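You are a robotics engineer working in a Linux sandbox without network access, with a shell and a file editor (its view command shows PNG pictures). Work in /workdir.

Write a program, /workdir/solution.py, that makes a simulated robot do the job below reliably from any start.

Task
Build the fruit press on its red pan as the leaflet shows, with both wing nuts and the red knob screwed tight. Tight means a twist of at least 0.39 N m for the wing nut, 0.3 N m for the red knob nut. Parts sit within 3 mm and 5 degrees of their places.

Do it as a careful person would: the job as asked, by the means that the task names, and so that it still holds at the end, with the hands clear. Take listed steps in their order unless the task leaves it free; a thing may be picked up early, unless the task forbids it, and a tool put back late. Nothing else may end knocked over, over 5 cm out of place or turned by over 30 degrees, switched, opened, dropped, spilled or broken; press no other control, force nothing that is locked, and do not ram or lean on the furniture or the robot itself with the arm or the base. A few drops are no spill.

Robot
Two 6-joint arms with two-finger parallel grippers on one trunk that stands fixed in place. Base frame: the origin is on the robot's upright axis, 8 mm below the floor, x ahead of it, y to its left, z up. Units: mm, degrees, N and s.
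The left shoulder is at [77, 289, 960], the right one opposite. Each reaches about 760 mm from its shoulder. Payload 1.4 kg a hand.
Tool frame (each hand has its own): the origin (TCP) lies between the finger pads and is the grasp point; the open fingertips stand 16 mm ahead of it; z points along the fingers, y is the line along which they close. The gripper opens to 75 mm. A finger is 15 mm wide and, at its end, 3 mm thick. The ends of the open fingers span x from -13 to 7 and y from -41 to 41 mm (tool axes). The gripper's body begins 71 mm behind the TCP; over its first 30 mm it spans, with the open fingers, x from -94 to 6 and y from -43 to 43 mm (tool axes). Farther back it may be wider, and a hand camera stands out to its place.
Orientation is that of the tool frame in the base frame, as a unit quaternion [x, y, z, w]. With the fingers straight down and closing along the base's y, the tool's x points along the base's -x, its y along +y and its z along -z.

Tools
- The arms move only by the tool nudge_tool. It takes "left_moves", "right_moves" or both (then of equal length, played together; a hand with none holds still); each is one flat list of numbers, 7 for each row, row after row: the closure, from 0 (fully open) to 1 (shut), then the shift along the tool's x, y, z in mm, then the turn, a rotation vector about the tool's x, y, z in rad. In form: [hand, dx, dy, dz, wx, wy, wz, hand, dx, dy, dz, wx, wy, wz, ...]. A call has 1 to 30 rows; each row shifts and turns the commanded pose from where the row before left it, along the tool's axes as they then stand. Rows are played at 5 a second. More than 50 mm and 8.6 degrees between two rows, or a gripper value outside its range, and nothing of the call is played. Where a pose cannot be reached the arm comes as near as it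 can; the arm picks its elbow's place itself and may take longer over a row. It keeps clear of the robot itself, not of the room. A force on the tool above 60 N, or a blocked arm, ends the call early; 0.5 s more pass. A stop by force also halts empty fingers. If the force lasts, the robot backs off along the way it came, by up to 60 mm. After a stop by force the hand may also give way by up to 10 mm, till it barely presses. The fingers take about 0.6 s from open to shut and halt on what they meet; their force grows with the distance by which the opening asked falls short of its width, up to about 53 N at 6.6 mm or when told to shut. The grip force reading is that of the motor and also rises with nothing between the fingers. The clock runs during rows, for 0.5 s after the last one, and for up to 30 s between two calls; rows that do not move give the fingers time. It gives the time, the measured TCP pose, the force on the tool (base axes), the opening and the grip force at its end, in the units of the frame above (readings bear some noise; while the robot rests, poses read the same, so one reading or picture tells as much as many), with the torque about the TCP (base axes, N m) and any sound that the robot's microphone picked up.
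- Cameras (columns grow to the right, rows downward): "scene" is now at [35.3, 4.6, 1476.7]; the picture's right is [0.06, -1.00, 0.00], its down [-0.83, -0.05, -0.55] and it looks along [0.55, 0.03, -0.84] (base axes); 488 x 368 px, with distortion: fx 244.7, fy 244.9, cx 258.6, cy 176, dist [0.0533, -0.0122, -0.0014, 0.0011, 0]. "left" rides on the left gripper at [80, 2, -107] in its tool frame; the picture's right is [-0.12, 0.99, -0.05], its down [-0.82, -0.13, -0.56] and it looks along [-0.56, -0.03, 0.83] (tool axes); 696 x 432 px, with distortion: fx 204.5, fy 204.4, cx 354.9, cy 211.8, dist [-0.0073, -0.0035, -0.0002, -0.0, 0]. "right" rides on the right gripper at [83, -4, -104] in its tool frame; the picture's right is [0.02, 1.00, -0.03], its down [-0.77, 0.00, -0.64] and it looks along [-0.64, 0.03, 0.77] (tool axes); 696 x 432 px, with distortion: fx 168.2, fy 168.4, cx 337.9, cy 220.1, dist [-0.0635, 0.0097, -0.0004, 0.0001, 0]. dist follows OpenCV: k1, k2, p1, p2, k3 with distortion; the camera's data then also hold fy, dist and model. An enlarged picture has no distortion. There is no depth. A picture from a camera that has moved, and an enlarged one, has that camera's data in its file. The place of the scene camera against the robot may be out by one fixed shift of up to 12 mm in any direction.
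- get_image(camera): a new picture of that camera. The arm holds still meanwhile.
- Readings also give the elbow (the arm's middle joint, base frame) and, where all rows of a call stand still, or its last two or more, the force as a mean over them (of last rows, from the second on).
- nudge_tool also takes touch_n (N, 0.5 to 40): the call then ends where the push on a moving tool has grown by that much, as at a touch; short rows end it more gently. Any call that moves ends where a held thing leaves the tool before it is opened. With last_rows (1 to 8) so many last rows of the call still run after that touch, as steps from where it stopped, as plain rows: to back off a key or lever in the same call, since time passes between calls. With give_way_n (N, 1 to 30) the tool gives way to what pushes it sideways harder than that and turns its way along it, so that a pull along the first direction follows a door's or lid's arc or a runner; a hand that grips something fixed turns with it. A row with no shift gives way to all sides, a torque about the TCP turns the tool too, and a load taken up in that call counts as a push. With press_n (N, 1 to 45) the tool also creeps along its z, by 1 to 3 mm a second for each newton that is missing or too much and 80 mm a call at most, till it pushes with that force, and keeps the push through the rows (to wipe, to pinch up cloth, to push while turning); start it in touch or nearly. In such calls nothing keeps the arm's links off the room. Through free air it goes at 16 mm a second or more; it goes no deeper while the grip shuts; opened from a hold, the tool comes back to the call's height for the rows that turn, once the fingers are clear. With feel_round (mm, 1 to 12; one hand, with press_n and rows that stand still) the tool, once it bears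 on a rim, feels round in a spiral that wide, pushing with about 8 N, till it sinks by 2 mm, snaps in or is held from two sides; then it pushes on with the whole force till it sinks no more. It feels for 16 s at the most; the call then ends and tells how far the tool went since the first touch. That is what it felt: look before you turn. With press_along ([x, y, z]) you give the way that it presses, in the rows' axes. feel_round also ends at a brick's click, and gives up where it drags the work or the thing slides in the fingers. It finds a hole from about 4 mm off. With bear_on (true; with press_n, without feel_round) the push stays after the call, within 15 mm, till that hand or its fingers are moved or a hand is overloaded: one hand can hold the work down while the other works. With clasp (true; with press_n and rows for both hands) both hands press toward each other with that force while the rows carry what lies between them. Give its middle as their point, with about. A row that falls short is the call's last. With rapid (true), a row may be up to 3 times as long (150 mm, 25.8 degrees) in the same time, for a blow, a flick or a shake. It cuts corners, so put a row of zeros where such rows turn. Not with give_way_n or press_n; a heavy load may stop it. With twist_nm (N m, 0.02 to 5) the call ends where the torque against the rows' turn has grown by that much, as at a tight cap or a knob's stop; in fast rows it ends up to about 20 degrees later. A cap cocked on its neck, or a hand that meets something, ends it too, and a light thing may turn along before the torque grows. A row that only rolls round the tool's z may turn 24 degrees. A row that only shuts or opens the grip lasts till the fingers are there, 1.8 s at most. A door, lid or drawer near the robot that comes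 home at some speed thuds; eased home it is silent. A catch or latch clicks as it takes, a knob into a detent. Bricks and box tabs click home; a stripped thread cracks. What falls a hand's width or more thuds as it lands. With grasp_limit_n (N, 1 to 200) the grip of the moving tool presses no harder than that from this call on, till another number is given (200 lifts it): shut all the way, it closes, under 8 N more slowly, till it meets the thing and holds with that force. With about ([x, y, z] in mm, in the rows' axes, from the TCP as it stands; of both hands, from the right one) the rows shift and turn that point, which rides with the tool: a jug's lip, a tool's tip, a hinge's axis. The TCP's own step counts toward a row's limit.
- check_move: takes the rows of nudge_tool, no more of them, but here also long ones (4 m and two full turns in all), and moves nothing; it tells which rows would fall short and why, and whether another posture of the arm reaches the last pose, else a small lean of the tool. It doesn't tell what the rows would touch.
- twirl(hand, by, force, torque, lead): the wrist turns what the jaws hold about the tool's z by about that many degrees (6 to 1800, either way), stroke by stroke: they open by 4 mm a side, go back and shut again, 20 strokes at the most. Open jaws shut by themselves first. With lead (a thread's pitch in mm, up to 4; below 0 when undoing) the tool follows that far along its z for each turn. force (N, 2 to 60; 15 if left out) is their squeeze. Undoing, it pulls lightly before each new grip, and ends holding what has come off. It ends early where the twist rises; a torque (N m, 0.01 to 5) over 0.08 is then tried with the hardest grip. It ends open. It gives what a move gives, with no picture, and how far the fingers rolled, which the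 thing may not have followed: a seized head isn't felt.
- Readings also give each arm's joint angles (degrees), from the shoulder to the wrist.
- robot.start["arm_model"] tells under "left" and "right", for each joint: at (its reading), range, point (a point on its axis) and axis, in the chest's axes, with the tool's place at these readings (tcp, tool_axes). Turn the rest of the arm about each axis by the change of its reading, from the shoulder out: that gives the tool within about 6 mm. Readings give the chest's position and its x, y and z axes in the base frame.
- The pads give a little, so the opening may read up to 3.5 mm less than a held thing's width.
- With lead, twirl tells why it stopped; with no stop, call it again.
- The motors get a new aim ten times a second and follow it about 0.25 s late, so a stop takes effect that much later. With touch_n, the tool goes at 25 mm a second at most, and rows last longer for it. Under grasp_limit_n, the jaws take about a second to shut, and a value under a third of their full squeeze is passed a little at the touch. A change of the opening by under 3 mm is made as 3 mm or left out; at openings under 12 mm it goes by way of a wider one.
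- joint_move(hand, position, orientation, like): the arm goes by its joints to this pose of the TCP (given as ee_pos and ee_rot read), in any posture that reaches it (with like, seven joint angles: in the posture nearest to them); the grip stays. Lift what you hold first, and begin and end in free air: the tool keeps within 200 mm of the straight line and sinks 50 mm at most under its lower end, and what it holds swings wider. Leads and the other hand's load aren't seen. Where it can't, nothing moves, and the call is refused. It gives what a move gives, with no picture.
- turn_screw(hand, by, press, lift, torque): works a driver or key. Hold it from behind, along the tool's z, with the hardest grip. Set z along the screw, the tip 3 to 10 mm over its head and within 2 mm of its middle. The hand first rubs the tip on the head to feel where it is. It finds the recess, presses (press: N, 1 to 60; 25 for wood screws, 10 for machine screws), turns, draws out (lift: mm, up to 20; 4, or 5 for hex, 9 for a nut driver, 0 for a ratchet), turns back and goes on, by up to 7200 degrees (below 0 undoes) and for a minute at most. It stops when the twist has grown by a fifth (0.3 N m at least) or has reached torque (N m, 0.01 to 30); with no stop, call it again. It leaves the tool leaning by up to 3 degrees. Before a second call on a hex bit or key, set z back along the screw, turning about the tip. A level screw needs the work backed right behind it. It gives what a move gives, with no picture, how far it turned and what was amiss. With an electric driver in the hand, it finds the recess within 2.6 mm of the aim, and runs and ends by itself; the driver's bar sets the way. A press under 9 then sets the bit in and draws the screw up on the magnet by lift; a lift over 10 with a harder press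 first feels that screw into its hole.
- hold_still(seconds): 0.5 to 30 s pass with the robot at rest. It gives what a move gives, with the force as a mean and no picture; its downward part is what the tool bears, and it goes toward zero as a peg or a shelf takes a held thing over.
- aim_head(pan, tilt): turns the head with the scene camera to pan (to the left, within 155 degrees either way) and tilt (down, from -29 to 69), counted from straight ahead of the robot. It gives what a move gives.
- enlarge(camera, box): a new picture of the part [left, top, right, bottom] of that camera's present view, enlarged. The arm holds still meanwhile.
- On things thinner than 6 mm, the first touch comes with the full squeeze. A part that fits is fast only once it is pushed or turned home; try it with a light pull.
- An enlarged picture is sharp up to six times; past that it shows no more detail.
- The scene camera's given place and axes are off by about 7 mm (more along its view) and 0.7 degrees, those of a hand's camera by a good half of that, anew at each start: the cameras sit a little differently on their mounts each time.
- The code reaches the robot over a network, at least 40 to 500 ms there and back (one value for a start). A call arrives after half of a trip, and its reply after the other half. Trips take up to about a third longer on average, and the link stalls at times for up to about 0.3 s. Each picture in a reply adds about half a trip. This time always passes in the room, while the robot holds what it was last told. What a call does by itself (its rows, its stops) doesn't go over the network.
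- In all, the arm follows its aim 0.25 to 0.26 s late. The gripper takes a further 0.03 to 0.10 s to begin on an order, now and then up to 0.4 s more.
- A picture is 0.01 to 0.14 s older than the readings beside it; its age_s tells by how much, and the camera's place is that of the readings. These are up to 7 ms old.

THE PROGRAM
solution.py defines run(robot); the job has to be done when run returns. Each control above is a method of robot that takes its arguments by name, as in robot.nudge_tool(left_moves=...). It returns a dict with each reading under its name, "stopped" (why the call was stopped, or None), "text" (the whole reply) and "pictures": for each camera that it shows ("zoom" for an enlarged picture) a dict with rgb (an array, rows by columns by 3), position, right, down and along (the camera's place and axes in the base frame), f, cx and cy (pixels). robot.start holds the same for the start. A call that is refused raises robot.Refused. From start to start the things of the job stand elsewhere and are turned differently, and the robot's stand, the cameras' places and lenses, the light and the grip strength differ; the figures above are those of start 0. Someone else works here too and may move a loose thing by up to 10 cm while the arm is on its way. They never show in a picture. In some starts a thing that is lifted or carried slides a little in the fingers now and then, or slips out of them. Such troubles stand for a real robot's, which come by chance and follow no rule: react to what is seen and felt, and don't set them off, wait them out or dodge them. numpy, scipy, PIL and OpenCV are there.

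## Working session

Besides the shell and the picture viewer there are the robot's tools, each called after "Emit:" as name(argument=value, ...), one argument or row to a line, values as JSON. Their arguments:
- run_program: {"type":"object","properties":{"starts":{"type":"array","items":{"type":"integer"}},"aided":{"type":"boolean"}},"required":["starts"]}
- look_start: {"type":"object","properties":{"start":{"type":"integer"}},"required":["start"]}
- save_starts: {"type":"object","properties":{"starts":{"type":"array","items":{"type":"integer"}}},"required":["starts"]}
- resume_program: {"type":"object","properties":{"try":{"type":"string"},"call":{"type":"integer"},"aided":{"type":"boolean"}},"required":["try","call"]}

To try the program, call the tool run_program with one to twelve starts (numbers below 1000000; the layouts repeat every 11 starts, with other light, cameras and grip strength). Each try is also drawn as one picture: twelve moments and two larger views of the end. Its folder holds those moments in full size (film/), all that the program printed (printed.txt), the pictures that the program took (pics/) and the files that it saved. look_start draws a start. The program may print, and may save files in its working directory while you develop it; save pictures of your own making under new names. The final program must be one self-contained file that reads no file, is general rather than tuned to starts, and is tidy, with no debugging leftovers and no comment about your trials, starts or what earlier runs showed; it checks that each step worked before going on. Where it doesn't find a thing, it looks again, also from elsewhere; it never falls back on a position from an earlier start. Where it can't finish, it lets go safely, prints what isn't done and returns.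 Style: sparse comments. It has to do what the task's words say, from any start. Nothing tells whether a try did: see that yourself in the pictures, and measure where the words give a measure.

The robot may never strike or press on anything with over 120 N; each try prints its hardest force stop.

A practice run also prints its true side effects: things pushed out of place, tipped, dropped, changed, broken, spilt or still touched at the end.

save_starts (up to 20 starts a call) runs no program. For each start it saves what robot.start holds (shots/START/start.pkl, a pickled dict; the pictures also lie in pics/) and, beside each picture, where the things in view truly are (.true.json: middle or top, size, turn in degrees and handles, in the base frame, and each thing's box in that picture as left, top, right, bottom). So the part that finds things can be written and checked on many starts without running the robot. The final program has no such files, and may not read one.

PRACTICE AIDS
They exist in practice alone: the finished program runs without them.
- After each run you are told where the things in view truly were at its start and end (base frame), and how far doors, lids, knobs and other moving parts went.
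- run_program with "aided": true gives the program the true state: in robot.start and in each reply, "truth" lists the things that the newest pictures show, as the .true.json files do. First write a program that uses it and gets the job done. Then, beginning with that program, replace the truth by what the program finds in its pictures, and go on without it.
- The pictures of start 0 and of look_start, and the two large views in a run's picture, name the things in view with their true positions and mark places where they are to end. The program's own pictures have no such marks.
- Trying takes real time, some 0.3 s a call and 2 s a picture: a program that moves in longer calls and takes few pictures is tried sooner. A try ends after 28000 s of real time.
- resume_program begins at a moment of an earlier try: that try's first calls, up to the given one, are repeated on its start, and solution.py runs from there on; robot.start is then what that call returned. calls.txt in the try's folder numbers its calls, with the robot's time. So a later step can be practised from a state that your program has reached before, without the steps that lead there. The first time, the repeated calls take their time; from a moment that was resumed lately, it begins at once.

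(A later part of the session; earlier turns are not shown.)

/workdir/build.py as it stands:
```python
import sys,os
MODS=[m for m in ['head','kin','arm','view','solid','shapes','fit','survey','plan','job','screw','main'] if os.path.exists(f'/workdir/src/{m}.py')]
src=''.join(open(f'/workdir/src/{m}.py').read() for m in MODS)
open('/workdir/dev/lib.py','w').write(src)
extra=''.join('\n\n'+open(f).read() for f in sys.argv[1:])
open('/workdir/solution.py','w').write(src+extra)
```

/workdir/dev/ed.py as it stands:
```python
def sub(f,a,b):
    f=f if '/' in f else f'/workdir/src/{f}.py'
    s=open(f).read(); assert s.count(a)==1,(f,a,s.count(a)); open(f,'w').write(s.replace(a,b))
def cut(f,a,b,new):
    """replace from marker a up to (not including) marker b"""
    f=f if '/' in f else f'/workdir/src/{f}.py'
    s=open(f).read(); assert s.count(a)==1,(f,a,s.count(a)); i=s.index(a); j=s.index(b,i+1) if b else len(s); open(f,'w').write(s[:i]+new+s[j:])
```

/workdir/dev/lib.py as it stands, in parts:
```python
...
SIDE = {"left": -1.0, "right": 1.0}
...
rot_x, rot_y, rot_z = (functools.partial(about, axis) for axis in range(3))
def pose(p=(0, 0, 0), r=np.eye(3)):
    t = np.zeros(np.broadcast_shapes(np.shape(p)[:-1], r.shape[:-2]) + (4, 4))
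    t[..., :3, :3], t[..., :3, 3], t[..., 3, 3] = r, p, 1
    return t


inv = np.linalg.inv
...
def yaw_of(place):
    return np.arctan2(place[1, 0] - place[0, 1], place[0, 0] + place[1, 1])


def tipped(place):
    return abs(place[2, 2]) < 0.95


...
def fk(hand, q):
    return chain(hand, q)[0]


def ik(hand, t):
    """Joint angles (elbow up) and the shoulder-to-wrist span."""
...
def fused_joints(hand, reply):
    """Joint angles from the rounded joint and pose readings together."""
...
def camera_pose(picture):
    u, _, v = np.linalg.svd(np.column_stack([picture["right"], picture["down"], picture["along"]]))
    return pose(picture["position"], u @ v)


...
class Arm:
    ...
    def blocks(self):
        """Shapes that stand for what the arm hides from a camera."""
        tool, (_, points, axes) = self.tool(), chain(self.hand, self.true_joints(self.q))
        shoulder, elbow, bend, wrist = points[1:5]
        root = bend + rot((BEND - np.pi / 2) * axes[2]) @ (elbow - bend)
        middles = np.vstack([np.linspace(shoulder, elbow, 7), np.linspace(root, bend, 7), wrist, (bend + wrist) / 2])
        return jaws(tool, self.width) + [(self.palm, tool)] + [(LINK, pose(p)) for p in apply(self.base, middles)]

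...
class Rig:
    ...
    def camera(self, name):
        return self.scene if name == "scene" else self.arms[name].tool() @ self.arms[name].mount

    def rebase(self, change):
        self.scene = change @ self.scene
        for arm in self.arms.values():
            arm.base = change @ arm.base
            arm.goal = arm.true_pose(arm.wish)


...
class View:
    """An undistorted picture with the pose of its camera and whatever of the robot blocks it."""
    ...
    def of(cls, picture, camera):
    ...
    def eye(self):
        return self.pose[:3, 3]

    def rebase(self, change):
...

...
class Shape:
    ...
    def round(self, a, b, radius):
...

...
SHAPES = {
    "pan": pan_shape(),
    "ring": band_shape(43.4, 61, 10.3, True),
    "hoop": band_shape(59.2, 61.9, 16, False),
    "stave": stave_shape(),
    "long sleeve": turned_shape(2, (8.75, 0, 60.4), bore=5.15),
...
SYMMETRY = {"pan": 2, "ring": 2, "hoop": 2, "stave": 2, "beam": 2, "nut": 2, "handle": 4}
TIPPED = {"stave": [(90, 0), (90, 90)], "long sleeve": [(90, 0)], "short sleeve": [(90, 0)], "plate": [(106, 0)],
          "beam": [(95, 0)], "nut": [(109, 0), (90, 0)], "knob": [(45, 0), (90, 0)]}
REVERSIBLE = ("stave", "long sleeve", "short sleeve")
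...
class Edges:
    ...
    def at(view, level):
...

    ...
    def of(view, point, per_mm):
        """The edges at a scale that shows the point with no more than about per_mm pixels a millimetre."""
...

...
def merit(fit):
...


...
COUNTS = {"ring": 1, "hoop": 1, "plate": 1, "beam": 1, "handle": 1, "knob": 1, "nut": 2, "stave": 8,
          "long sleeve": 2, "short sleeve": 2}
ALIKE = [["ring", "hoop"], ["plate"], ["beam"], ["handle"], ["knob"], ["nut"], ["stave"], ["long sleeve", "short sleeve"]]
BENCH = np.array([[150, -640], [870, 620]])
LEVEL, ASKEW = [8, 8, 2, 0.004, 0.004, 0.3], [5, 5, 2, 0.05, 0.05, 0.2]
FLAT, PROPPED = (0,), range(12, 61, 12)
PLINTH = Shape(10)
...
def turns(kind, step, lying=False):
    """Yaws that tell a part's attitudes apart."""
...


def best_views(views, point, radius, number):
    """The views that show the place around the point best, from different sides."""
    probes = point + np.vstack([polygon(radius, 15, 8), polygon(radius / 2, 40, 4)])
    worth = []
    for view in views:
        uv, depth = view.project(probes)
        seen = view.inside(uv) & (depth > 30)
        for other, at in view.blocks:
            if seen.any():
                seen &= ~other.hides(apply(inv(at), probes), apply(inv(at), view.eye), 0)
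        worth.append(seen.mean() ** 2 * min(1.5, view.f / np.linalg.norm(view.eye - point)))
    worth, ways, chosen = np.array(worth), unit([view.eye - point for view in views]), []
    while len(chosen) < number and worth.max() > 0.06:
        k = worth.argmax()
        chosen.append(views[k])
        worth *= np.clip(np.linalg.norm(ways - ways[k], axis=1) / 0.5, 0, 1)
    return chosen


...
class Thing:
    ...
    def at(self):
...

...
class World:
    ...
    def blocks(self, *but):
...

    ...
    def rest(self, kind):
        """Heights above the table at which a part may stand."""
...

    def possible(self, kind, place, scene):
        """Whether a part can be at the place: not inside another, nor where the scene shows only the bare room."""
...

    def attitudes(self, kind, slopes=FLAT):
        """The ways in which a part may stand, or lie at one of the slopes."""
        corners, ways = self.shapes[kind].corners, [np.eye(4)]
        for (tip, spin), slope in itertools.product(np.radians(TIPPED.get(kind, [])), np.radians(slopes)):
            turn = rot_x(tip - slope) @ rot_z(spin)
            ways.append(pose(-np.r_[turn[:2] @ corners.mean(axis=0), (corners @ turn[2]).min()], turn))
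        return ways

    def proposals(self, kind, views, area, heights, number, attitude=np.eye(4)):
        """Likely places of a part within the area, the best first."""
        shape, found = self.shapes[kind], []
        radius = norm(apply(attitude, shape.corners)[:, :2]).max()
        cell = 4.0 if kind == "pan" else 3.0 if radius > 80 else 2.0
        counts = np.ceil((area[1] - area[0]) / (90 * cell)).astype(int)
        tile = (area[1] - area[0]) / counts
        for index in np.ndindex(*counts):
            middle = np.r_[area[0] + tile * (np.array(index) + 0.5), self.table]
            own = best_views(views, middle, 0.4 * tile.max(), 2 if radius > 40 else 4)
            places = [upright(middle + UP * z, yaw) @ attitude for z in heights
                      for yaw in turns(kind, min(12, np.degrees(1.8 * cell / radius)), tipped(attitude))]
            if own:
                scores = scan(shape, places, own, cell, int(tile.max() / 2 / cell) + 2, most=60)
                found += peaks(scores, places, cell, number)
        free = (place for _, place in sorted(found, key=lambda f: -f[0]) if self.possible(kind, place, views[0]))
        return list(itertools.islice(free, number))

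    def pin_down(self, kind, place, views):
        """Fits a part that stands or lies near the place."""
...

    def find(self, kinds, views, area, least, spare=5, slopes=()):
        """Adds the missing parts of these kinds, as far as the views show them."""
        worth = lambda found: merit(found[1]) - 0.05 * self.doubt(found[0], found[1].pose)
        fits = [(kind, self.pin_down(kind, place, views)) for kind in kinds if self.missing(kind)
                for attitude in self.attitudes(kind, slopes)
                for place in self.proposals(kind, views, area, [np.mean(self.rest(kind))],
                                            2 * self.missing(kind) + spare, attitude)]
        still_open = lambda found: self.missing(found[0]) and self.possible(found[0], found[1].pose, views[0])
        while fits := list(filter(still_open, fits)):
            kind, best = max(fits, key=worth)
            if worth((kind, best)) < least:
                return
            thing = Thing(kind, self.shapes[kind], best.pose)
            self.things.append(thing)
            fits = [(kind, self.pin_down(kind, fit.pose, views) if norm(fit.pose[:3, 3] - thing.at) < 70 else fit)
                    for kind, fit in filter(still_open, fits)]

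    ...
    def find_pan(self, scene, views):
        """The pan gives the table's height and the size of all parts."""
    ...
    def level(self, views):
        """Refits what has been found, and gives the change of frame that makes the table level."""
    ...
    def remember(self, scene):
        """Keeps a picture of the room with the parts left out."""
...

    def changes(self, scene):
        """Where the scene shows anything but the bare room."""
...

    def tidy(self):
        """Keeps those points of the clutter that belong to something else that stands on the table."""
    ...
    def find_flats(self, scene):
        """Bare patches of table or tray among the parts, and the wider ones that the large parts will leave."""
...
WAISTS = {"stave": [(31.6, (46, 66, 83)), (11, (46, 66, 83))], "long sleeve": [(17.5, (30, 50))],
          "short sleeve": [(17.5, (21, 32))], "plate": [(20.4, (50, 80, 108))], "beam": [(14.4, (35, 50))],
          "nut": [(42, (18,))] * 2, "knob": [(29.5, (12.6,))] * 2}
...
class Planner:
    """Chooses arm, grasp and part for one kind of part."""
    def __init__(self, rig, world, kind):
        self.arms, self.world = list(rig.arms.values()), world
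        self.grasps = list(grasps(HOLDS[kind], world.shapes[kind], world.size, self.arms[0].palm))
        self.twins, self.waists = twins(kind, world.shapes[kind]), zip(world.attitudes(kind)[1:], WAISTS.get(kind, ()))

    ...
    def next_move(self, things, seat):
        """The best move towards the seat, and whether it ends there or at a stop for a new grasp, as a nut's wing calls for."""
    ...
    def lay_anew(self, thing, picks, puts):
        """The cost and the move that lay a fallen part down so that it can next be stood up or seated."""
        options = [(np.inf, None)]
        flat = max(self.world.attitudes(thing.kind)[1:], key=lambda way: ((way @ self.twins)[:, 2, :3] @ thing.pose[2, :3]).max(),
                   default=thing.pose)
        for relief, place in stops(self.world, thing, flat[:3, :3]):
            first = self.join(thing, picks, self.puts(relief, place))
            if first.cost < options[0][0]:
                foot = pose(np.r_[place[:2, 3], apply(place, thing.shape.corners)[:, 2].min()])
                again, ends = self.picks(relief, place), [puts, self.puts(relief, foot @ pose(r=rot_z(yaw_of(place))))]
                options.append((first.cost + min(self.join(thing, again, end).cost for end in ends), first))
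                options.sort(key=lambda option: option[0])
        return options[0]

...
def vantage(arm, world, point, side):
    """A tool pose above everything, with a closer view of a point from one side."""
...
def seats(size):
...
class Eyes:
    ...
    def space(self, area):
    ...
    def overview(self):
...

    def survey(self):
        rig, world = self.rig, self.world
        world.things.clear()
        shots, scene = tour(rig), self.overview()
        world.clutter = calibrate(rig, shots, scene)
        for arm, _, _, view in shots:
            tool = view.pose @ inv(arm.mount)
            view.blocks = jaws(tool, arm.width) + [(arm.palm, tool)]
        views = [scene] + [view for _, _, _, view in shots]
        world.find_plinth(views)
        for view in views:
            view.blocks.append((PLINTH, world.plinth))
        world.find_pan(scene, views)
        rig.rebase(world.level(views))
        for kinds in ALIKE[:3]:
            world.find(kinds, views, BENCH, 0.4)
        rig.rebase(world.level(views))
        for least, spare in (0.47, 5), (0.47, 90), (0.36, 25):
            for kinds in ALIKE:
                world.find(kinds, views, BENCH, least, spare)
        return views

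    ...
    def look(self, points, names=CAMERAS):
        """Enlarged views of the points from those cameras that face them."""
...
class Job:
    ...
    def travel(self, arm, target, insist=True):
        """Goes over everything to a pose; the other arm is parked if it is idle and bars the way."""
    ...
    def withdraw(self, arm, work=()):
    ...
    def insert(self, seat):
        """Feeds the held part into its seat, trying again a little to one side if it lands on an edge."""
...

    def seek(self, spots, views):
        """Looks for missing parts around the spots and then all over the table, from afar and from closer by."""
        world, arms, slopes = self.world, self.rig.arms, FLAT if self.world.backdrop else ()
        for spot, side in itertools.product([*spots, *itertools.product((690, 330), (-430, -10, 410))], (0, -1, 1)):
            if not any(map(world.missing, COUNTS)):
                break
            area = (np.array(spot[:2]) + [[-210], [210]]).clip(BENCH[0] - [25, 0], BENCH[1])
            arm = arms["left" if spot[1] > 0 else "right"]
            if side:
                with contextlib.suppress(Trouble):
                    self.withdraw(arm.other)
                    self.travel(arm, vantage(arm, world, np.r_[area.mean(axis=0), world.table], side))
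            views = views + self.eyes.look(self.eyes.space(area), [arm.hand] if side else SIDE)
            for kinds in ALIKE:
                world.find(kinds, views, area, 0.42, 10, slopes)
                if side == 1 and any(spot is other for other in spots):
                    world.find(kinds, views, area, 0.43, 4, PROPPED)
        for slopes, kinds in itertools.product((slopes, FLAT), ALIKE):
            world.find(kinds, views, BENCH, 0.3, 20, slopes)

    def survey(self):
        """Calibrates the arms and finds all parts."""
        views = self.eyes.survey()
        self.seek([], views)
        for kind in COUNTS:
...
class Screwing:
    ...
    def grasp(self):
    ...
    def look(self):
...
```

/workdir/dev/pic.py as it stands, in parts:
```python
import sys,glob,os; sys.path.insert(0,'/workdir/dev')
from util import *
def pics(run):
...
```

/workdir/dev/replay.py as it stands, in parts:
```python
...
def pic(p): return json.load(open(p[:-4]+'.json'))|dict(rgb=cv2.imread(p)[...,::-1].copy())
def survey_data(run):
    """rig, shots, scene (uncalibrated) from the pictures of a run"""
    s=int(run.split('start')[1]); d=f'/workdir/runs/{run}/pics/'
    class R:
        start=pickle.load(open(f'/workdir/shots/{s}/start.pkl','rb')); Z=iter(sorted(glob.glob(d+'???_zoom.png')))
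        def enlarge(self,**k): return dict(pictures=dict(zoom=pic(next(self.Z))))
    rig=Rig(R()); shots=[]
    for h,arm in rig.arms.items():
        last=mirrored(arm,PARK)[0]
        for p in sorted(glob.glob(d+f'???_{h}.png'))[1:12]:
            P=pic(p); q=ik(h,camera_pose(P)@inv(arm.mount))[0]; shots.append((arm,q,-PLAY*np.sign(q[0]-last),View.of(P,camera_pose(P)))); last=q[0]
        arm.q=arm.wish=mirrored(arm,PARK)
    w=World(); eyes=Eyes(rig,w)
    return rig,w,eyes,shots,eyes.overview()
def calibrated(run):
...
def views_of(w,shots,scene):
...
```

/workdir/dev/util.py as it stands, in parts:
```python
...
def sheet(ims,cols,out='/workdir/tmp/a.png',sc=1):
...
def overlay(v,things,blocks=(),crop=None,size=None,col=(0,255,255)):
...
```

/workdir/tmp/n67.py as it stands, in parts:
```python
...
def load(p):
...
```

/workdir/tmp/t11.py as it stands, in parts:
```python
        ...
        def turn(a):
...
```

View /workdir/runs/057_start72/film.png

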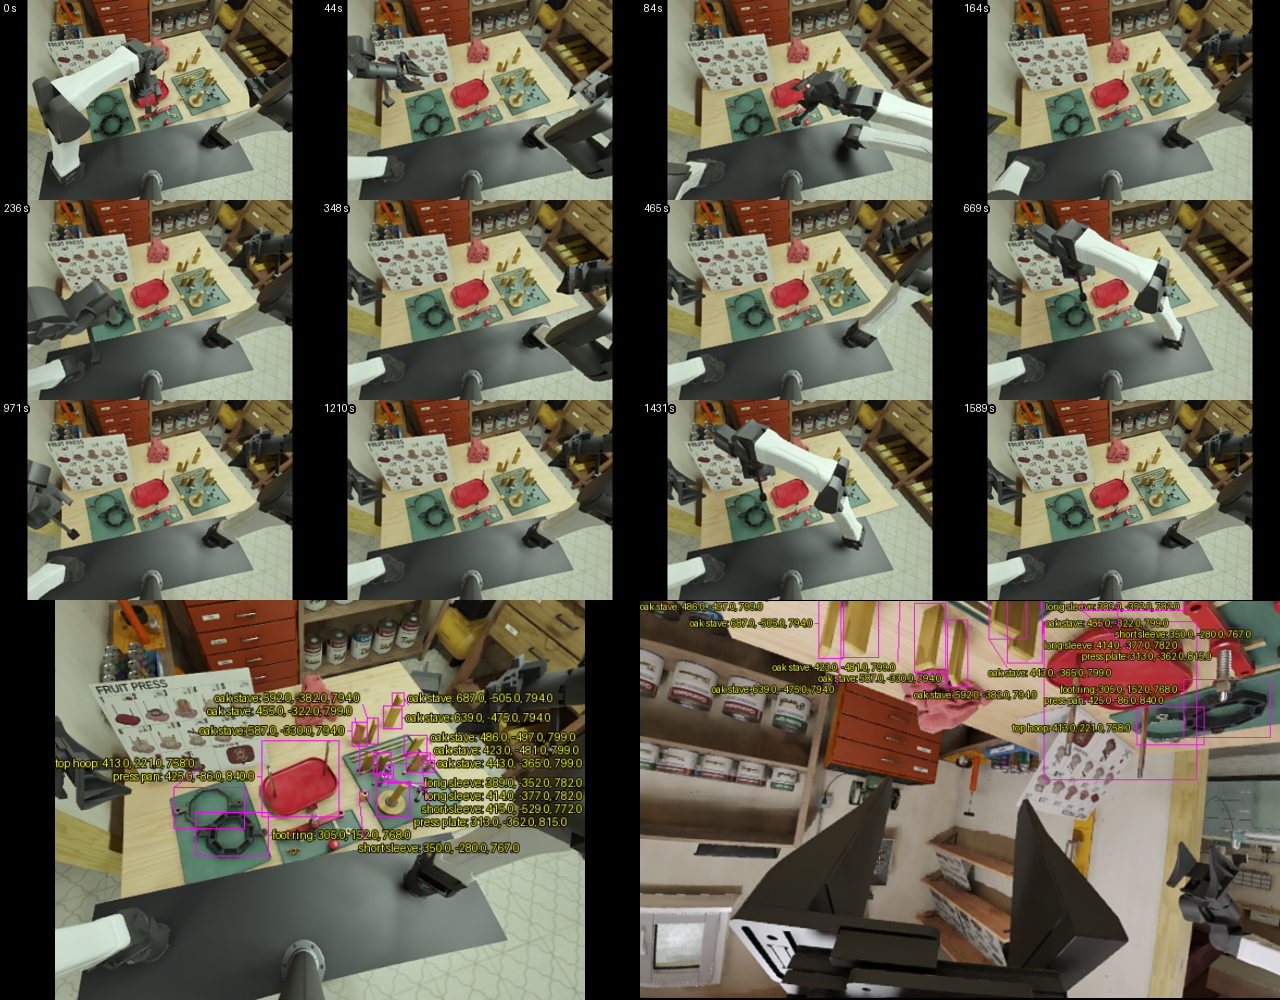

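```bash
cd /workdir; COLS=3 SZ=500 python3 dev/pic.py 057_start72 86 111 112 113 116 118 2>&1 | tail -2; grep -n "def tipped" -A4 src/*.py; grep -n "tipped(" src/*.py
```

```text
src/kin.py:69:def tipped(place):
src/kin.py-70-    return abs(place[2, 2]) < 0.95
src/kin.py-71-
src/kin.py-72-
src/kin.py-73-def upright(point, yaw):
src/job.py:90:        blocks, places, lean = self.world.blocks(thing), thing.variants(scope), 0.03 if tipped(thing.pose) else 0.004
src/kin.py:69:def tipped(place):
src/plan.py:245:        fallen = [thing for thing in things if tipped(thing.pose)]
src/plan.py:372:    corners, lying = thing.shape.corners @ axes.T, tipped(axes)
src/survey.py:67:        if self.kind not in SYMMETRY and not tipped(self.pose):
src/survey.py:168:                      for yaw in turns(kind, min(12, np.degrees(1.8 * cell / radius)), tipped(attitude))]
src/survey.py:177:        thing, lying = Thing(kind, self.shapes[kind], place), tipped(place)
```

View /workdir/tmp/a.png

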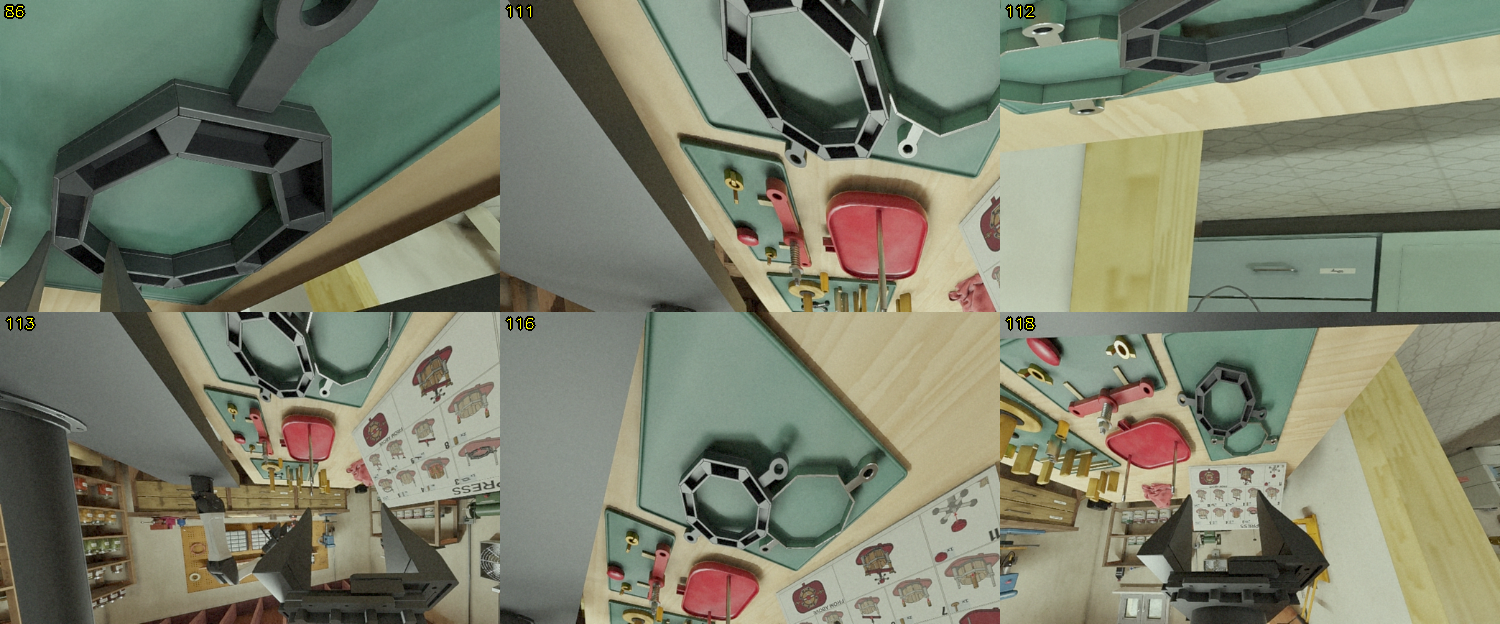

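```bash
cd /workdir; for f in runs/*/log.txt; do grep -B14 "left the tool" $f | grep "MOVE\|left the tool" | cut -c1-110 | sed "s|^|$(dirname $f | cut -c6-) |"; done; echo; for d in runs/047_* runs/052_* runs/057_*; do echo $d $(wc -l < $d/calls.txt) jm: $(grep joint_move $d/calls.txt | awk '{print $1}' | tr '\n' ' '); done
```

```text
016_start0  451   774   974 MOVE short sleeve [ 468.9 -321.7  749.4] right direct cost 3.1 tilt 45 w 17.5 short 0.0
016_start0  461   795   989   !! nudge_tool stopped in row 5 (right hand): the held thing left the tool; the commanded po
025_start4  805  1852  2114   !! nudge_tool stopped in row 22 (right hand): the held thing left the tool; the commanded p
025_start4 <run_path>.Trouble: the arm was stopped (stopped in row 22 (right hand): the held thing left the tool; the com
031_start11  684  1264  1625   !! nudge_tool stopped in row 6 (right hand): the held thing left the tool; the commanded po
031_start11  684  1264  1625 TROUBLE the arm was stopped (stopped in row 6 (right hand): the held thing left the tool; the
031_start11  686  1265  1632   !! nudge_tool stopped in row 1 (right hand): the held thing left the tool; the commanded po
031_start11  724  1323  1711   !! nudge_tool stopped in row 4 (right hand): the held thing left the tool; the commanded po
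031_start11  724  1323  1711 TROUBLE the arm was stopped (stopped in row 4 (right hand): the held thing left the tool; the
031_start11  766  1385  1808   !! nudge_tool stopped in row 4 (right hand): the held thing left the tool; the commanded po
031_start11  766  1385  1808 TROUBLE the arm was stopped (stopped in row 4 (right hand): the held thing left the tool; the
031_start11  810  1450  1890   !! nudge_tool stopped in row 5 (right hand): the held thing left the tool; the commanded po
031_start11  810  1450  1890 TROUBLE the arm was stopped (stopped in row 5 (right hand): the held thing left the tool; the
031_start11  851  1510  1971   !! nudge_tool stopped in row 3 (right hand): the held thing left the tool; the commanded po
031_start11  851  1510  1971 TROUBLE the arm was stopped (stopped in row 3 (right hand): the held thing left the tool; the
031_start20  633  1359  1729   !! nudge_tool stopped in row 4 (left hand): the held thing left the tool; the commanded pos
031_start20  633  1359  1729 TROUBLE the arm was stopped (stopped in row 4 (left hand): the held thing left the tool; the 
031_start20  682  1447  1901   !! nudge_tool stopped in row 4 (left hand): the held thing left the tool; the commanded pos
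031_start20  682  1447  1901 TROUBLE the arm was stopped (stopped in row 4 (left hand): the held thing left the tool; the 
031_start20  731  1535  2065   !! nudge_tool stopped in row 4 (left hand): the held thing left the tool; the commanded pos
031_start20  731  1535  2065 TROUBLE the arm was stopped (stopped in row 4 (left hand): the held thing left the tool; the 
031_start20  781  1624  2236   !! nudge_tool stopped in row 4 (left hand): the held thing left the tool; the commanded pos
031_start20  781  1624  2236 TROUBLE the arm was stopped (stopped in row 4 (left hand): the held thing left the tool; the 
031_start20  831  1715  2398   !! nudge_tool stopped in row 4 (left hand): the held thing left the tool; the commanded pos
031_start20  831  1715  2398 TROUBLE the arm was stopped (stopped in row 4 (left hand): the held thing left the tool; the 
031_start20  880  1803  2560   !! nudge_tool stopped in row 3 (left hand): the held thing left the tool; the commanded pos
031_start20  880  1803  2560 TROUBLE the arm was stopped (stopped in row 3 (left hand): the held thing left the tool; the 
031_start20  929  1890  2729   !! nudge_tool stopped in row 3 (left hand): the held thing left the tool; the commanded pos
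031_start20  929  1890  2729 TROUBLE the arm was stopped (stopped in row 3 (left hand): the held thing left the tool; the 
037_start29  269   489   710 MOVE stave [ 675.7 -312.2  745.3] right direct cost 6.9 tilt 45 w 32.0 short 2.4
037_start29  279   508   724   !! nudge_tool stopped in row 6 (right hand): the held thing left the tool; the commanded po
045_start46  489   804  1323 MOVE plate [ 361.9 -341.6  740.8] right direct cost 0.2 tilt 23 w 20.6 short 0.0
045_start46  500   823  1341   !! nudge_tool stopped in row 8 (right hand): the held thing left the tool; the commanded po
045_start47  515   996  1424 MOVE plate [ 364.9 -161.8  738.6] left direct cost 0.4 tilt 30 w 21.8 short 0.0
045_start47  528  1024  1445   !! nudge_tool stopped in row 7 (left hand): the held thing left the tool; the commanded pos
046_start51  561  1108  1603 MOVE hoop [519.2 433.6 743.2] left direct cost 2.8 tilt 30 w 2.7 short 20.7
046_start51  572  1132  1623   !! nudge_tool stopped in row 9 (left hand): the held thing left the tool; the commanded pos
046_start51  572  1132  1623 TROUBLE the arm was stopped (stopped in row 9 (left hand): the held thing left the tool; the 
054_start1024   64   111   426 MOVE beam [ 229.4 -126.4  765.5] right direct cost 1.6 tilt 23 w 11.4 short 0.0
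054_start1024   77   177   462   !! nudge_tool stopped in row 6 (right hand): the held thing left the tool; the commanded po

runs/047_start57 978 jm:
runs/047_start58 1208 jm:
runs/047_start59 1038 jm:
runs/047_start60 986 jm:
runs/047_start61 1116 jm:
runs/047_start62 1131 jm:
runs/047_start63 1112 jm:
runs/052_start64 1106 jm: 792 924 1080
runs/052_start65 1291 jm: 870 1007 1137 1229
runs/052_start66 1174 jm: 804 920 1125
runs/052_start67 943 jm: 711
runs/052_start68 1207 jm: 858 963 1165
runs/052_start69 1230 jm: 873 908 1046 1206
runs/052_start73 1158 jm: 823 932 1115
runs/057_start70 1064 jm: 742 884 1035
runs/057_start71 1035 jm: 721 843 1011
runs/057_start72 484 jm: 95
runs/057_start74 1223 jm: 715 753 921 1029 1198
runs/057_start75 1052 jm: 742 861 1026
runs/057_start76 1167 jm: 844 979 1140
runs/057_start78 1023 jm: 712 842 998
```

Emit:
save_starts(
  starts=[72],
)

```text
shots/72: start.pkl, pics/000_scene.true.json, pics/000_right.true.json, pics/000_left.true.json
```

```bash
cd /workdir && cp -r src src_bak5 && cat > tmp/k72.py <<'E'
import sys,time; sys.path.insert(0,'/workdir/dev')
from replay import *
from pic import pics
run='057_start72'
rig,w,eyes,shots,scene=calibrated(run); views=views_of(w,shots,scene)
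w.find_pan(scene,views); rig.rebase(w.level(views))
for k in ALIKE[:3]: w.find(k,views,BENCH,0.4)
rig.rebase(w.level(views))
for least,spare in (0.47,5),(0.47,90),(0.36,25):
    for k in ALIKE: w.find(k,views,BENCH,least,spare)
w.tidy(); w.find_flats(views[0]); w.remember(views[0]); print(len(w.things),w.size,w.table,w.of('ring')[0].at)
P=pics(run); st=pickle.load(open('/workdir/shots/72/start.pkl','rb'))
M={h:inv(fk(h,fused_joints(h,st)))@camera_pose(st['pictures'][h]) for h in SIDE}
def setq(k,h): p=pic(P[k]); rig.arms[h].q=rig.arms[h].wish=ik(h,camera_pose(p)@inv(M[h]))[0]; return p
setq(111,'left'); setq(112,'right')
rig.robot.Z=iter([P[k] for k in range(99,111)]); V=[eyes.overview()]; V[0].blocks,V[0].fresh=eyes.blocks(),w.changes(V[0])
for k,h in (111,'left'),(112,'right'),(113,'left'),(114,'right'),(116,'left'),(118,'left'):
    v=View.of(setq(k,h),rig.camera(h)); v.blocks=eyes.blocks(); V.append(v)
rig.robot=None; rig.reply=None
pickle.dump((rig,w,V),open('/workdir/tmp/D72.pkl','wb'))
E
time python3 tmp/k72.py; ls -la tmp/D72.pkl
```

```text
21 1.0517963007656164 745.0036108515466 [255.9 179.5 750.3]
-rw-r--r-- 1 agent agent 36413511 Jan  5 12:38 tmp/D72.pkl
real	1m46.169s
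user	1m47.395s
sys	0m1.204s
```

```bash
cd /workdir && grep -n "turns(" src/*.py; sed -n 1,100p src/kin.py; cat src/solid.py | sed -n 40,157p
```

```text
src/job.py:116:            places = (raised(place, np.arange(-1, 9, 1.5))[:, None] @ upright([0, 0, 0], turns("nut", 6))).reshape(-1, 4, 4)
src/plan.py:362:            firm = np.mean([firm_sweep(total, thing.kind, yaw).cost for yaw in turns(thing.kind, 15)])
src/plan.py:387:            for yaw in turns(thing.kind, 30 if lying else 22.5, lying):
src/survey.py:16:def turns(kind, step, lying=False):
src/survey.py:168:                      for yaw in turns(kind, min(12, np.degrees(1.8 * cell / radius)), tipped(attitude))]

UP = np.array([0.0, 0.0, 1.0])
SIDE = {"left": -1.0, "right": 1.0}


def norm(v):
    return np.linalg.norm(v, axis=-1)


def unit(v):
    return np.asarray(v, float) / norm(v)[..., None]


def rot(vec):
    return Rotation.from_rotvec(vec).as_matrix()


def rotvec(mat):
    return Rotation.from_matrix(mat).as_rotvec()


def about(axis, angle):
    i, j = (axis + 1) % 3, (axis + 2) % 3
    r = np.zeros(np.shape(angle) + (3, 3))
    r[..., axis, axis] = 1
    r[..., i, i] = r[..., j, j] = np.cos(angle)
    r[..., j, i], r[..., i, j] = np.sin(angle), -np.sin(angle)
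    return r


rot_x, rot_y, rot_z = (functools.partial(about, axis) for axis in range(3))


def pose(p=(0, 0, 0), r=np.eye(3)):
    t = np.zeros(np.broadcast_shapes(np.shape(p)[:-1], r.shape[:-2]) + (4, 4))
    t[..., :3, :3], t[..., :3, 3], t[..., 3, 3] = r, p, 1
    return t


inv = np.linalg.inv


def apply(t, points):
    return np.asarray(points, float) @ t[:3, :3].T + t[:3, 3]


def raised(t, height):
    return pose(np.multiply.outer(height, UP)) @ t


def nudged(t, step):
    """t shifted by step[:3] and turned by step[3:] about its own origin, in outer axes."""
    return pose(t[:3, 3] + step[:3], rot(step[3:6]) @ t[:3, :3])


def gap(a, b):
    """The step that takes b to a."""
    return np.r_[a[:3, 3] - b[:3, 3], rotvec(a[:3, :3] @ b[:3, :3].T)]


def wrap(a, period=2 * np.pi):
    return (a + period / 2) % period - period / 2


def yaw_of(place):
    return np.arctan2(place[1, 0] - place[0, 1], place[0, 0] + place[1, 1])


def tipped(place):
    return abs(place[2, 2]) < 0.95


def upright(point, yaw):
    return pose(point, rot_z(yaw))


def leaning(azimuth, tilt):
    """Tool axes with the fingers leaning by tilt towards azimuth and closing level."""
    return rot_z(azimuth) @ rot_y(np.pi - tilt)


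UPPER, FORE, WRIST, REACH_Z, REACH_X = 264.0, 252.24, 74.0, 166.28, 44.02
BEND = np.radians(103.76)


def base_of(hand):
    return np.array([60.0, -300.0 * SIDE[hand], 960.0])


def chain(hand, q):
    """Tool pose, joint points and joint axes; q is in the right arm's convention."""
    q = np.moveaxis(q, -1, 0)
    column = rot_z(q[0])
    out, n, up = np.moveaxis(column, -1, 0)
    wrist = column @ rot_y(q[1] + q[2] + q[3])
    links = [base_of(hand) + 0 * out, 20 * out, UPPER * (column @ rot_y(q[1]))[..., 2],
             FORE * (column @ rot_y(q[1] + q[2] - BEND))[..., 0], WRIST * wrist[..., 2], 0 * out]
    points = np.cumsum(np.stack(links, axis=-2), axis=-2)
    r = wrist @ rot_x(q[4]) @ rot_z(q[5])
    return (pose(points[..., 5, :] + r @ [REACH_X, 0, REACH_Z], r), points,
        return (points @ self.planes[:, :3].T + self.planes[:, 3]).max(axis=-1)

    def hides(self, points, eye, grow):
        rays = eye - points
        rate = rays @ self.planes[:, :3].T
        cross = (grow - points @ self.planes[:, :3].T - self.planes[:, 3]) / np.where(rate == 0, 1e-9, rate)
        return np.where(rate < 0, cross, 0).max(axis=1).clip(0) < np.where(rate >= 0, cross, 1).min(axis=1).clip(None, 1)

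    def skin(self, step):
        """Points on the surface, about step apart."""
        points = [self.corners]
        for a, b, c in self.faces:
            count = int(1.5 * max(np.linalg.norm(b - a), np.linalg.norm(c - a), np.linalg.norm(c - b)) / step) + 1
            i, j = np.triu_indices(count + 1)
            points.append(a + np.outer(i / count, b - a) + np.outer(1 - j / count, c - a))
        points = np.vstack(points)
        return points[np.unique(np.round(points / step), axis=0, return_index=True)[1]]


class Shape:
    """Convex solids, and the lines and round outlines by which a part is seen."""

    def __init__(self, step=3.0):
        self.step = step
        self.solids, self.rounds = [], []
        self.points, self.tangents = np.zeros((0, 3)), np.zeros((0, 3))

    def solid(self, *corners):
        self.solids.append(Solid(*corners))

    def mark(self, points, tangents):
        self.points = np.vstack([self.points, points])
        self.tangents = np.vstack([self.tangents, np.broadcast_to(tangents, points.shape)])

    def lines(self, starts, ends):
        for a, b in zip(starts, ends):
            self.mark(between(a, b, max(1, int(np.linalg.norm(b - a) / self.step))), unit(b - a))

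    def loops(self, *loops):
        for corners in loops:
            self.lines(corners, np.roll(corners, -1, axis=0))

    def circle(self, radius, z, at=(0, 0)):
        count = max(20, int(2 * np.pi * radius / self.step))
        self.mark(polygon(radius, z, count, at), polygon(1, 0, count, phase=np.pi / 2))

    def prism(self, bottom, top):
        self.solid(bottom, top)
        self.loops(bottom, top)
        self.lines(bottom, top)

    def round(self, a, b, radius):
        a, b = np.array(a, float), np.array(b, float)
        ring = polygon(radius, 0, 16) @ Rotation.align_vectors([b - a], [UP])[0].as_matrix().T
        self.solid(a + ring, b + ring)
        self.rounds.append((a, b, radius))

    def post(self, radius, z0, z1, at=(0, 0), bore=0):
        self.round([*at, z0], [*at, z1], radius)
        self.circle(radius, z0, at)
        self.circle(radius, z1, at)
        if bore:
            self.circle(bore, z1 - 0.3, at)

    def scaled(self, size):
        shape = Shape(self.step)
        shape.solids = [Solid(solid.corners * size) for solid in self.solids]
        shape.rounds = [(a * size, b * size, radius * size) for a, b, radius in self.rounds]
        shape.mark(self.points * size, self.tangents)
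        return shape

    def add(self, other, place):
        self.solids += [Solid(apply(place, solid.corners)) for solid in other.solids]
        self.rounds += [(apply(place, a), apply(place, b), radius) for a, b, radius in other.rounds]
        self.mark(apply(place, other.points), other.tangents @ place[:3, :3].T)

    def corners(self):
        return np.vstack([solid.corners for solid in self.solids])

    def skin(self):
        return np.vstack([solid.skin(self.step + 2) for solid in self.solids])

    def core(self):
        return np.vstack([(solid.corners + solid.corners.mean(axis=0)) / 2 for solid in self.solids])

    def distance(self, points):
        return np.min([solid.distance(points) for solid in self.solids], axis=0)

    def balls(self):
        return np.array([solid.middle for solid in self.solids]), np.array([solid.radius for solid in self.solids])

    def outline(self, eye):
        """Points and directions of all lines, with those that round surfaces show to the eye."""
        points, tangents = [self.points], [self.tangents]
        for a, b, radius in self.rounds:
            axis, count = unit(b - a), max(2, int(np.linalg.norm(b - a) / self.step))
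            facing = eye - a - (eye - a) @ axis * axis
            lean = min(radius / np.linalg.norm(facing), 0.99)
            facing = unit(facing)
            aside = np.sqrt(1 - lean ** 2) * np.cross(axis, facing)
            points += [between(a, b, count) + radius * (lean * facing + side * aside) for side in (-1, 1)]
            tangents.append(np.tile(axis, (2 * count, 1)))
        return np.vstack(points), np.vstack(tangents)

    def hides(self, points, eye, grow):
        middles, radii = self.balls
        rays = unit(points - eye)
        along = (middles - eye) @ rays.T
        close = ((middles - eye) ** 2).sum(axis=1)[:, None] - along ** 2 < (radii[:, None] + abs(grow)) ** 2
        hidden = np.zeros(len(points), bool)
        for k in np.flatnonzero(close.any(axis=1)):
            if self.solids[k].distance(eye) > 3:
                hidden[close[k]] |= self.solids[k].hides(points[close[k]], eye, grow)
        return hidden
```

```bash
cd /workdir && python3 - <<'E'
import sys; sys.path.insert(0,'dev')
from ed import *
cut('survey','    def attitudes(self','    def proposals','''    def attitudes(self, kind, *states):
        """The ways in which a part may stand, lie flat, or be propped up by something else."""
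        corners, lying = self.shapes[kind].corners, TIPPED.get(kind, [])
        ways = {"standing": [(0, 0)], "lying": lying,
                "propped": [(tip - slope, spin) for tip, spin in lying for slope in range(12, 61, 12)] +
                           [(tip, spin) for tip in (6, 12, 18) for spin in np.degrees(turns(kind, 360 / tip))]}
        axes = [rot_x(tip) @ rot_z(spin) for state in states for tip, spin in np.radians(ways[state])]
        return [pose(-np.r_[turn[:2] @ corners.mean(axis=0), (corners @ turn[2]).min()], turn) for turn in axes]

''')
sub('survey','FLAT, PROPPED = (0,), range(10, 61, 10)\n'.replace('10, 61, 10','12, 61, 12'),'')
sub('survey','spare=5, slopes=()):','spare=5, states=("standing",)):')
sub('survey','self.attitudes(kind, slopes)','self.attitudes(kind, *states)')
cut('survey','def turns(','def best_views','''def turns(kind, step, axes=np.eye(3)):
    """Yaws that tell a part's poses apart."""
    count = 1 + (kind in REVERSIBLE and abs(axes[2, 2]) < 0.01) if tipped(axes) else SYMMETRY.get(kind)
    return np.arange(0, 2 * np.pi / count - 1e-6, np.radians(step)) if count else [0.0]


''')
sub('survey','/ radius)), tipped(attitude))]','/ radius)), attitude)]')
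sub('plan','30 if lying else 22.5, lying):','30 if lying else 22.5, axes):')
sub('plan','zip(world.attitudes(kind)[1:], WAISTS','zip(world.attitudes(kind, "lying"), WAISTS')
sub('plan','''        flat = max(self.world.attitudes(thing.kind)[1:], key=lambda way: ((way @ self.twins)[:, 2, :3] @ thing.pose[2, :3]).max(),
                   default=thing.pose)''','''        flat = max(self.world.attitudes(thing.kind, "lying"), default=np.eye(4),
                   key=lambda way: ((way @ self.twins)[:, 2, :3] @ thing.pose[2, :3]).max())''')
sub('kin','abs(place[2, 2]) < 0.95','abs(place[2, 2]) < 0.998')
sub('job','world, arms, slopes = self.world, self.rig.arms, FLAT if self.world.backdrop else ()','world, arms, level = self.world, self.rig.arms, ["standing", "lying"]\n        likely = level if world.backdrop else level[:1]')
sub('job','0.42, 10, slopes)','0.42, 10, likely)')
sub('job','0.43, 4, PROPPED)','0.43, 4, ["propped"])')
sub('job','''for slopes, kinds in itertools.product((slopes, FLAT), ALIKE):
            world.find(kinds, views, BENCH, 0.3, 20, slopes)''','''for states, kinds in itertools.product((likely, level), ALIKE):
            world.find(kinds, views, BENCH, 0.3, 20, states)''')
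E
python3 build.py; cat > tmp/k73.py <<'E'
import sys,time; sys.path.insert(0,'/workdir/dev')
from replay import *
rig,w,V=pickle.load(open('/workdir/tmp/D72.pkl','rb')); r=w.of('ring')[0]; w.things.remove(r)
for k in SHAPES: print(k,w.attitudes(k,'standing')[0][:3,3].round(3).tolist(),len(w.attitudes(k,'propped')),end='; ')
print()
area=(r.at[:2]+[40,-30]+[[-210],[210]]).clip(BENCH[0]-[25,0],BENCH[1])
for att in w.attitudes('ring','standing','propped'):
    t0=time.time(); P=w.proposals('ring',V,area,[2.6],6,att); t1=time.time(); L=[w.pin_down('ring',p,V) for p in P]
    print(round(np.degrees(np.arccos(att[2,2]))),round(np.degrees(np.arctan2(att[2,0],att[2,1]))),'%.0f+%.0f s'%(t1-t0,time.time()-t1),[('%.2f'%merit(f),*f.pose[:3,3].round().astype(int).tolist(),round(np.degrees(np.arccos(f.pose[2,2]))),int(w.possible('ring',f.pose,V[0]))) for f in sorted(L,key=merit)[::-1][:3]])
E
python3 tmp/k73.py
```

```text
pan [-0.0, -0.0, 17.881] 18; ring [0.0, -0.0, -0.0] 18; hoop [0.0, -0.0, -0.0] 18; stave [-0.0, -0.0, -0.0] 28; long sleeve [0.0, 0.0, -0.0] 8; short sleeve [0.0, 0.0, -0.0] 8; plate [0.0, 0.0, -0.0] 8; beam [-0.0, 0.0, -0.0] 23; nut [0.0, -0.0, -0.0] 28; handle [0.0, 0.0, -0.0] 10; knob [0.0, 0.0, -0.0] 13; 
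0 0 3+3 s [('0.16', 298, 150, 751, 0, 1), ('0.10', 297, 150, 751, 0, 1), ('0.10', 297, 150, 751, 0, 1)]
6 0 6+4 s [('0.52', 299, 149, 760, 9, 1), ('0.52', 299, 149, 760, 9, 1), ('0.52', 299, 149, 760, 9, 1)]
6 60 6+5 s [('0.45', 299, 149, 761, 9, 1), ('0.45', 299, 149, 761, 9, 1), ('0.45', 299, 149, 761, 9, 1)]
6 120 5+5 s [('0.53', 299, 149, 761, 8, 1), ('0.53', 299, 149, 761, 8, 1), ('0.53', 299, 149, 761, 8, 1)]
12 0 6+5 s [('0.52', 299, 149, 761, 9, 1), ('0.52', 299, 149, 761, 9, 1), ('0.52', 299, 149, 761, 9, 1)]
12 30 5+5 s [('0.45', 299, 149, 761, 9, 1), ('0.45', 299, 149, 761, 9, 1), ('0.45', 299, 149, 761, 9, 1)]
12 60 5+5 s [('0.20', 297, 151, 769, 13, 1), ('0.20', 297, 151, 769, 13, 1), ('0.15', 299, 151, 769, 12, 1)]
12 90 5+5 s [('0.22', 296, 150, 771, 11, 1), ('0.21', 296, 150, 770, 11, 1), ('0.14', 297, 146, 767, 12, 1)]
12 120 6+5 s [('0.22', 297, 150, 767, 13, 1), ('0.22', 297, 150, 768, 13, 1), ('0.06', 296, 148, 770, 11, 1)]
12 150 6+5 s [('0.52', 299, 149, 761, 9, 1), ('0.52', 299, 149, 761, 9, 1), ('0.52', 299, 149, 761, 9, 1)]
18 0 5+5 s [('0.19', 299, 148, 769, 18, 1), ('0.09', 294, 148, 779, 17, 1), ('0.04', 277, 144, 784, 17, 1)]
18 20 5+5 s [('0.23', 297, 151, 769, 16, 1), ('0.12', 298, 150, 767, 17, 1), ('0.07', 291, 147, 781, 17, 1)]
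18 40 6+3 s [('0.17', 298, 151, 770, 17, 1), ('0.17', 298, 151, 766, 16, 1), ('0.06', 291, 136, 777, 18, 1)]
18 60 6+2 s [('0.11', 292, 149, 779, 18, 1), ('0.02', 289, 156, 788, 18, 1), ('-0.07', 314, -22, 778, 18, 1)]
18 80 5+4 s [('0.13', 301, 147, 793, 18, 1), ('0.11', 293, 148, 777, 17, 1), ('0.07', 335, 147, 796, 19, 0)]
18 100 5+5 s [('0.13', 293, 153, 778, 19, 1), ('0.08', 275, 150, 782, 18, 1), ('0.02', 313, 142, 776, 19, 1)]
18 120 5+5 s [('0.09', 300, 151, 772, 21, 1), ('0.04', 293, 146, 778, 18, 1), ('0.01', 311, 97, 779, 18, 1)]
18 140 6+4 s [('0.25', 298, 150, 765, 14, 1), ('0.21', 298, 150, 765, 15, 1), ('0.03', 277, 141, 787, 18, 1)]
18 160 6+5 s [('0.40', 299, 149, 764, 12, 1), ('0.22', 297, 151, 769, 16, 1), ('0.04', 308, 138, 766, 16, 1)]
```

```bash
cd /workdir && python3 - <<'E'
import sys; sys.path.insert(0,'dev')
from ed import *
sub('survey','for tip in (6, 12, 18) for spin in np.degrees(turns(kind, 360 / tip))','for tip in (7, 15) for spin in np.degrees(turns(kind, 390 / tip))')
sub('survey','spare=5, states=("standing",)):','spare=5, states=STATES[:1]):')
sub('survey','BENCH = np.array','STATES = "standing", "lying", "propped"\nBENCH = np.array')
cut('job','    def seek(self','    def survey(self):\n        """Calibrates','''    def seek(self, spots, views):
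        """Looks for missing parts around the spots and then all over the table, from afar and from closer by."""
        world, likely = self.world, STATES[:2 if self.world.backdrop else 1]
        areas = [(np.array(spot[:2]) + [[-210], [210]]).clip(BENCH[0] - [25, 0], BENCH[1])
                 for spot in [*spots, *itertools.product((690, 330), (-430, -10, 410))]]
        for (count, area), side in itertools.product(enumerate(areas), (0, -1, 1)):
            if not any(map(world.missing, COUNTS)):
                break
            arm = self.rig.arms["left" if area[:, 1].mean() > 0 else "right"]
            if side:
                with contextlib.suppress(Trouble):
                    self.withdraw(arm.other)
                    self.travel(arm, vantage(arm, world, np.r_[area.mean(axis=0), world.table], side))
            views = views + self.eyes.look(self.eyes.space(area), [arm.hand] if side else SIDE)
            for kinds in ALIKE:
                world.find(kinds, views, area, 0.42, 10, likely)
                if side == 1 and count < len(spots):
                    world.find(kinds, views, area, 0.43, 4, ["propped"])
        for area, kinds in itertools.product(areas[:len(spots)], ALIKE):
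            world.find(kinds, views, area, 0.35, 4, STATES)
        for states, kinds in itertools.product((likely, STATES[:2]), ALIKE):
            world.find(kinds, views, BENCH, 0.3, 20, states)

''')
E
python3 build.py; cat > tmp/k74.py <<'E'
import sys,time; sys.path.insert(0,'/workdir/dev')
from replay import *
rig,w,V=pickle.load(open('/workdir/tmp/D72.pkl','rb')); r=w.of('ring')[0]; w.things.remove(r)
area=(r.at[:2]+[40,-30]+[[-210],[210]]).clip(BENCH[0]-[25,0],BENCH[1])
t0=time.time(); w.find(['ring','hoop'],V,area,0.43,4,['propped']); b=w.of('ring')[0]; print(time.time()-t0,b.pose.round(2),np.degrees(yaw_of(b.pose)))
sheet([overlay(v,[(b.shape,b.pose)],v.blocks,size=600) for v in (V[1],V[-2])],2)
P=Planner(rig,w,'ring'); m,d=P.next_move([b],seats(w.size)[0][0]); T=m.source@m.grasp.approach; print(m.arm.hand,d,m.cost,T.round(2))
# false matches: look for one part too many of each kind
for kind,c in ('stave',(450,-380)),('long sleeve',(400,-350)),('short sleeve',(400,-350)),('plate',(330,-360)),('nut',(260,-100)),('knob',(260,-100)),('handle',(330,-400)),('beam',(260,-100)):
    area=(np.array(c)+[[-210],[210]]).clip(BENCH[0]-[25,0],BENCH[1]); out=[]
    for st in STATES:
        t0=time.time(); L=[w.pin_down(kind,p,V) for att in w.attitudes(kind,st) for p in w.proposals(kind,V,area,[np.mean(w.rest(kind))],6,att)]
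        L=[f for f in L if w.possible(kind,f.pose,V[0])]; f=max(L,key=merit,default=None)
        out.append((st,'%.0fs'%(time.time()-t0),f and ('%.2f'%merit(f),f.pose[:3,3].round().tolist())))
    print(kind,out,flush=True)
E
python3 tmp/k74.py
```

```text
116.99659705162048 [[  0.2  -1.   -0.1 298.8]
 [  1.    0.2  -0.  149.1]
 [  0.1  -0.1   1.  760.9]
 [  0.    0.    0.    1. ]] 79.80890896667233
right True 1.342552369862617 [[  0.5  -0.8  -0.2 343.9]
 [ -0.6  -0.6   0.5 174.8]
 [ -0.6  -0.1  -0.8 788.4]
 [  0.    0.    0.    1. ]]
stave [('standing', '3s', ('0.44', [666.0, -497.0, 746.0])), ('lying', '9s', ('0.38', [484.0, -277.0, 768.0])), ('propped', '145s', ('0.48', [601.0, -465.0, 754.0]))]
long sleeve [('standing', '1s', ('0.41', [486.0, -524.0, 747.0])), ('lying', '5s', ('0.38', [486.0, -285.0, 776.0])), ('propped', '48s', ('0.45', [352.0, -420.0, 759.0]))]
short sleeve [('standing', '1s', ('0.37', [488.0, -527.0, 751.0])), ('lying', '4s', ('0.37', [306.0, -462.0, 767.0])), ('propped', '39s', ('0.53', [488.0, -526.0, 753.0]))]
plate [('standing', '1s', ('0.04', [420.0, -315.0, 744.0])), ('lying', '5s', ('0.14', [274.0, -332.0, 812.0])), ('propped', '54s', ('0.34', [459.0, -318.0, 801.0]))]
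nut [('standing', '3s', ('0.20', [440.0, -303.0, 744.0])), ('lying', '14s', ('0.23', [429.0, -287.0, 752.0])), ('propped', '128s', ('0.32', [440.0, -306.0, 746.0]))]
Still running in the background as job /tmp/bash_jobs.1000/9db72a84fa99 (pid 22496).
```

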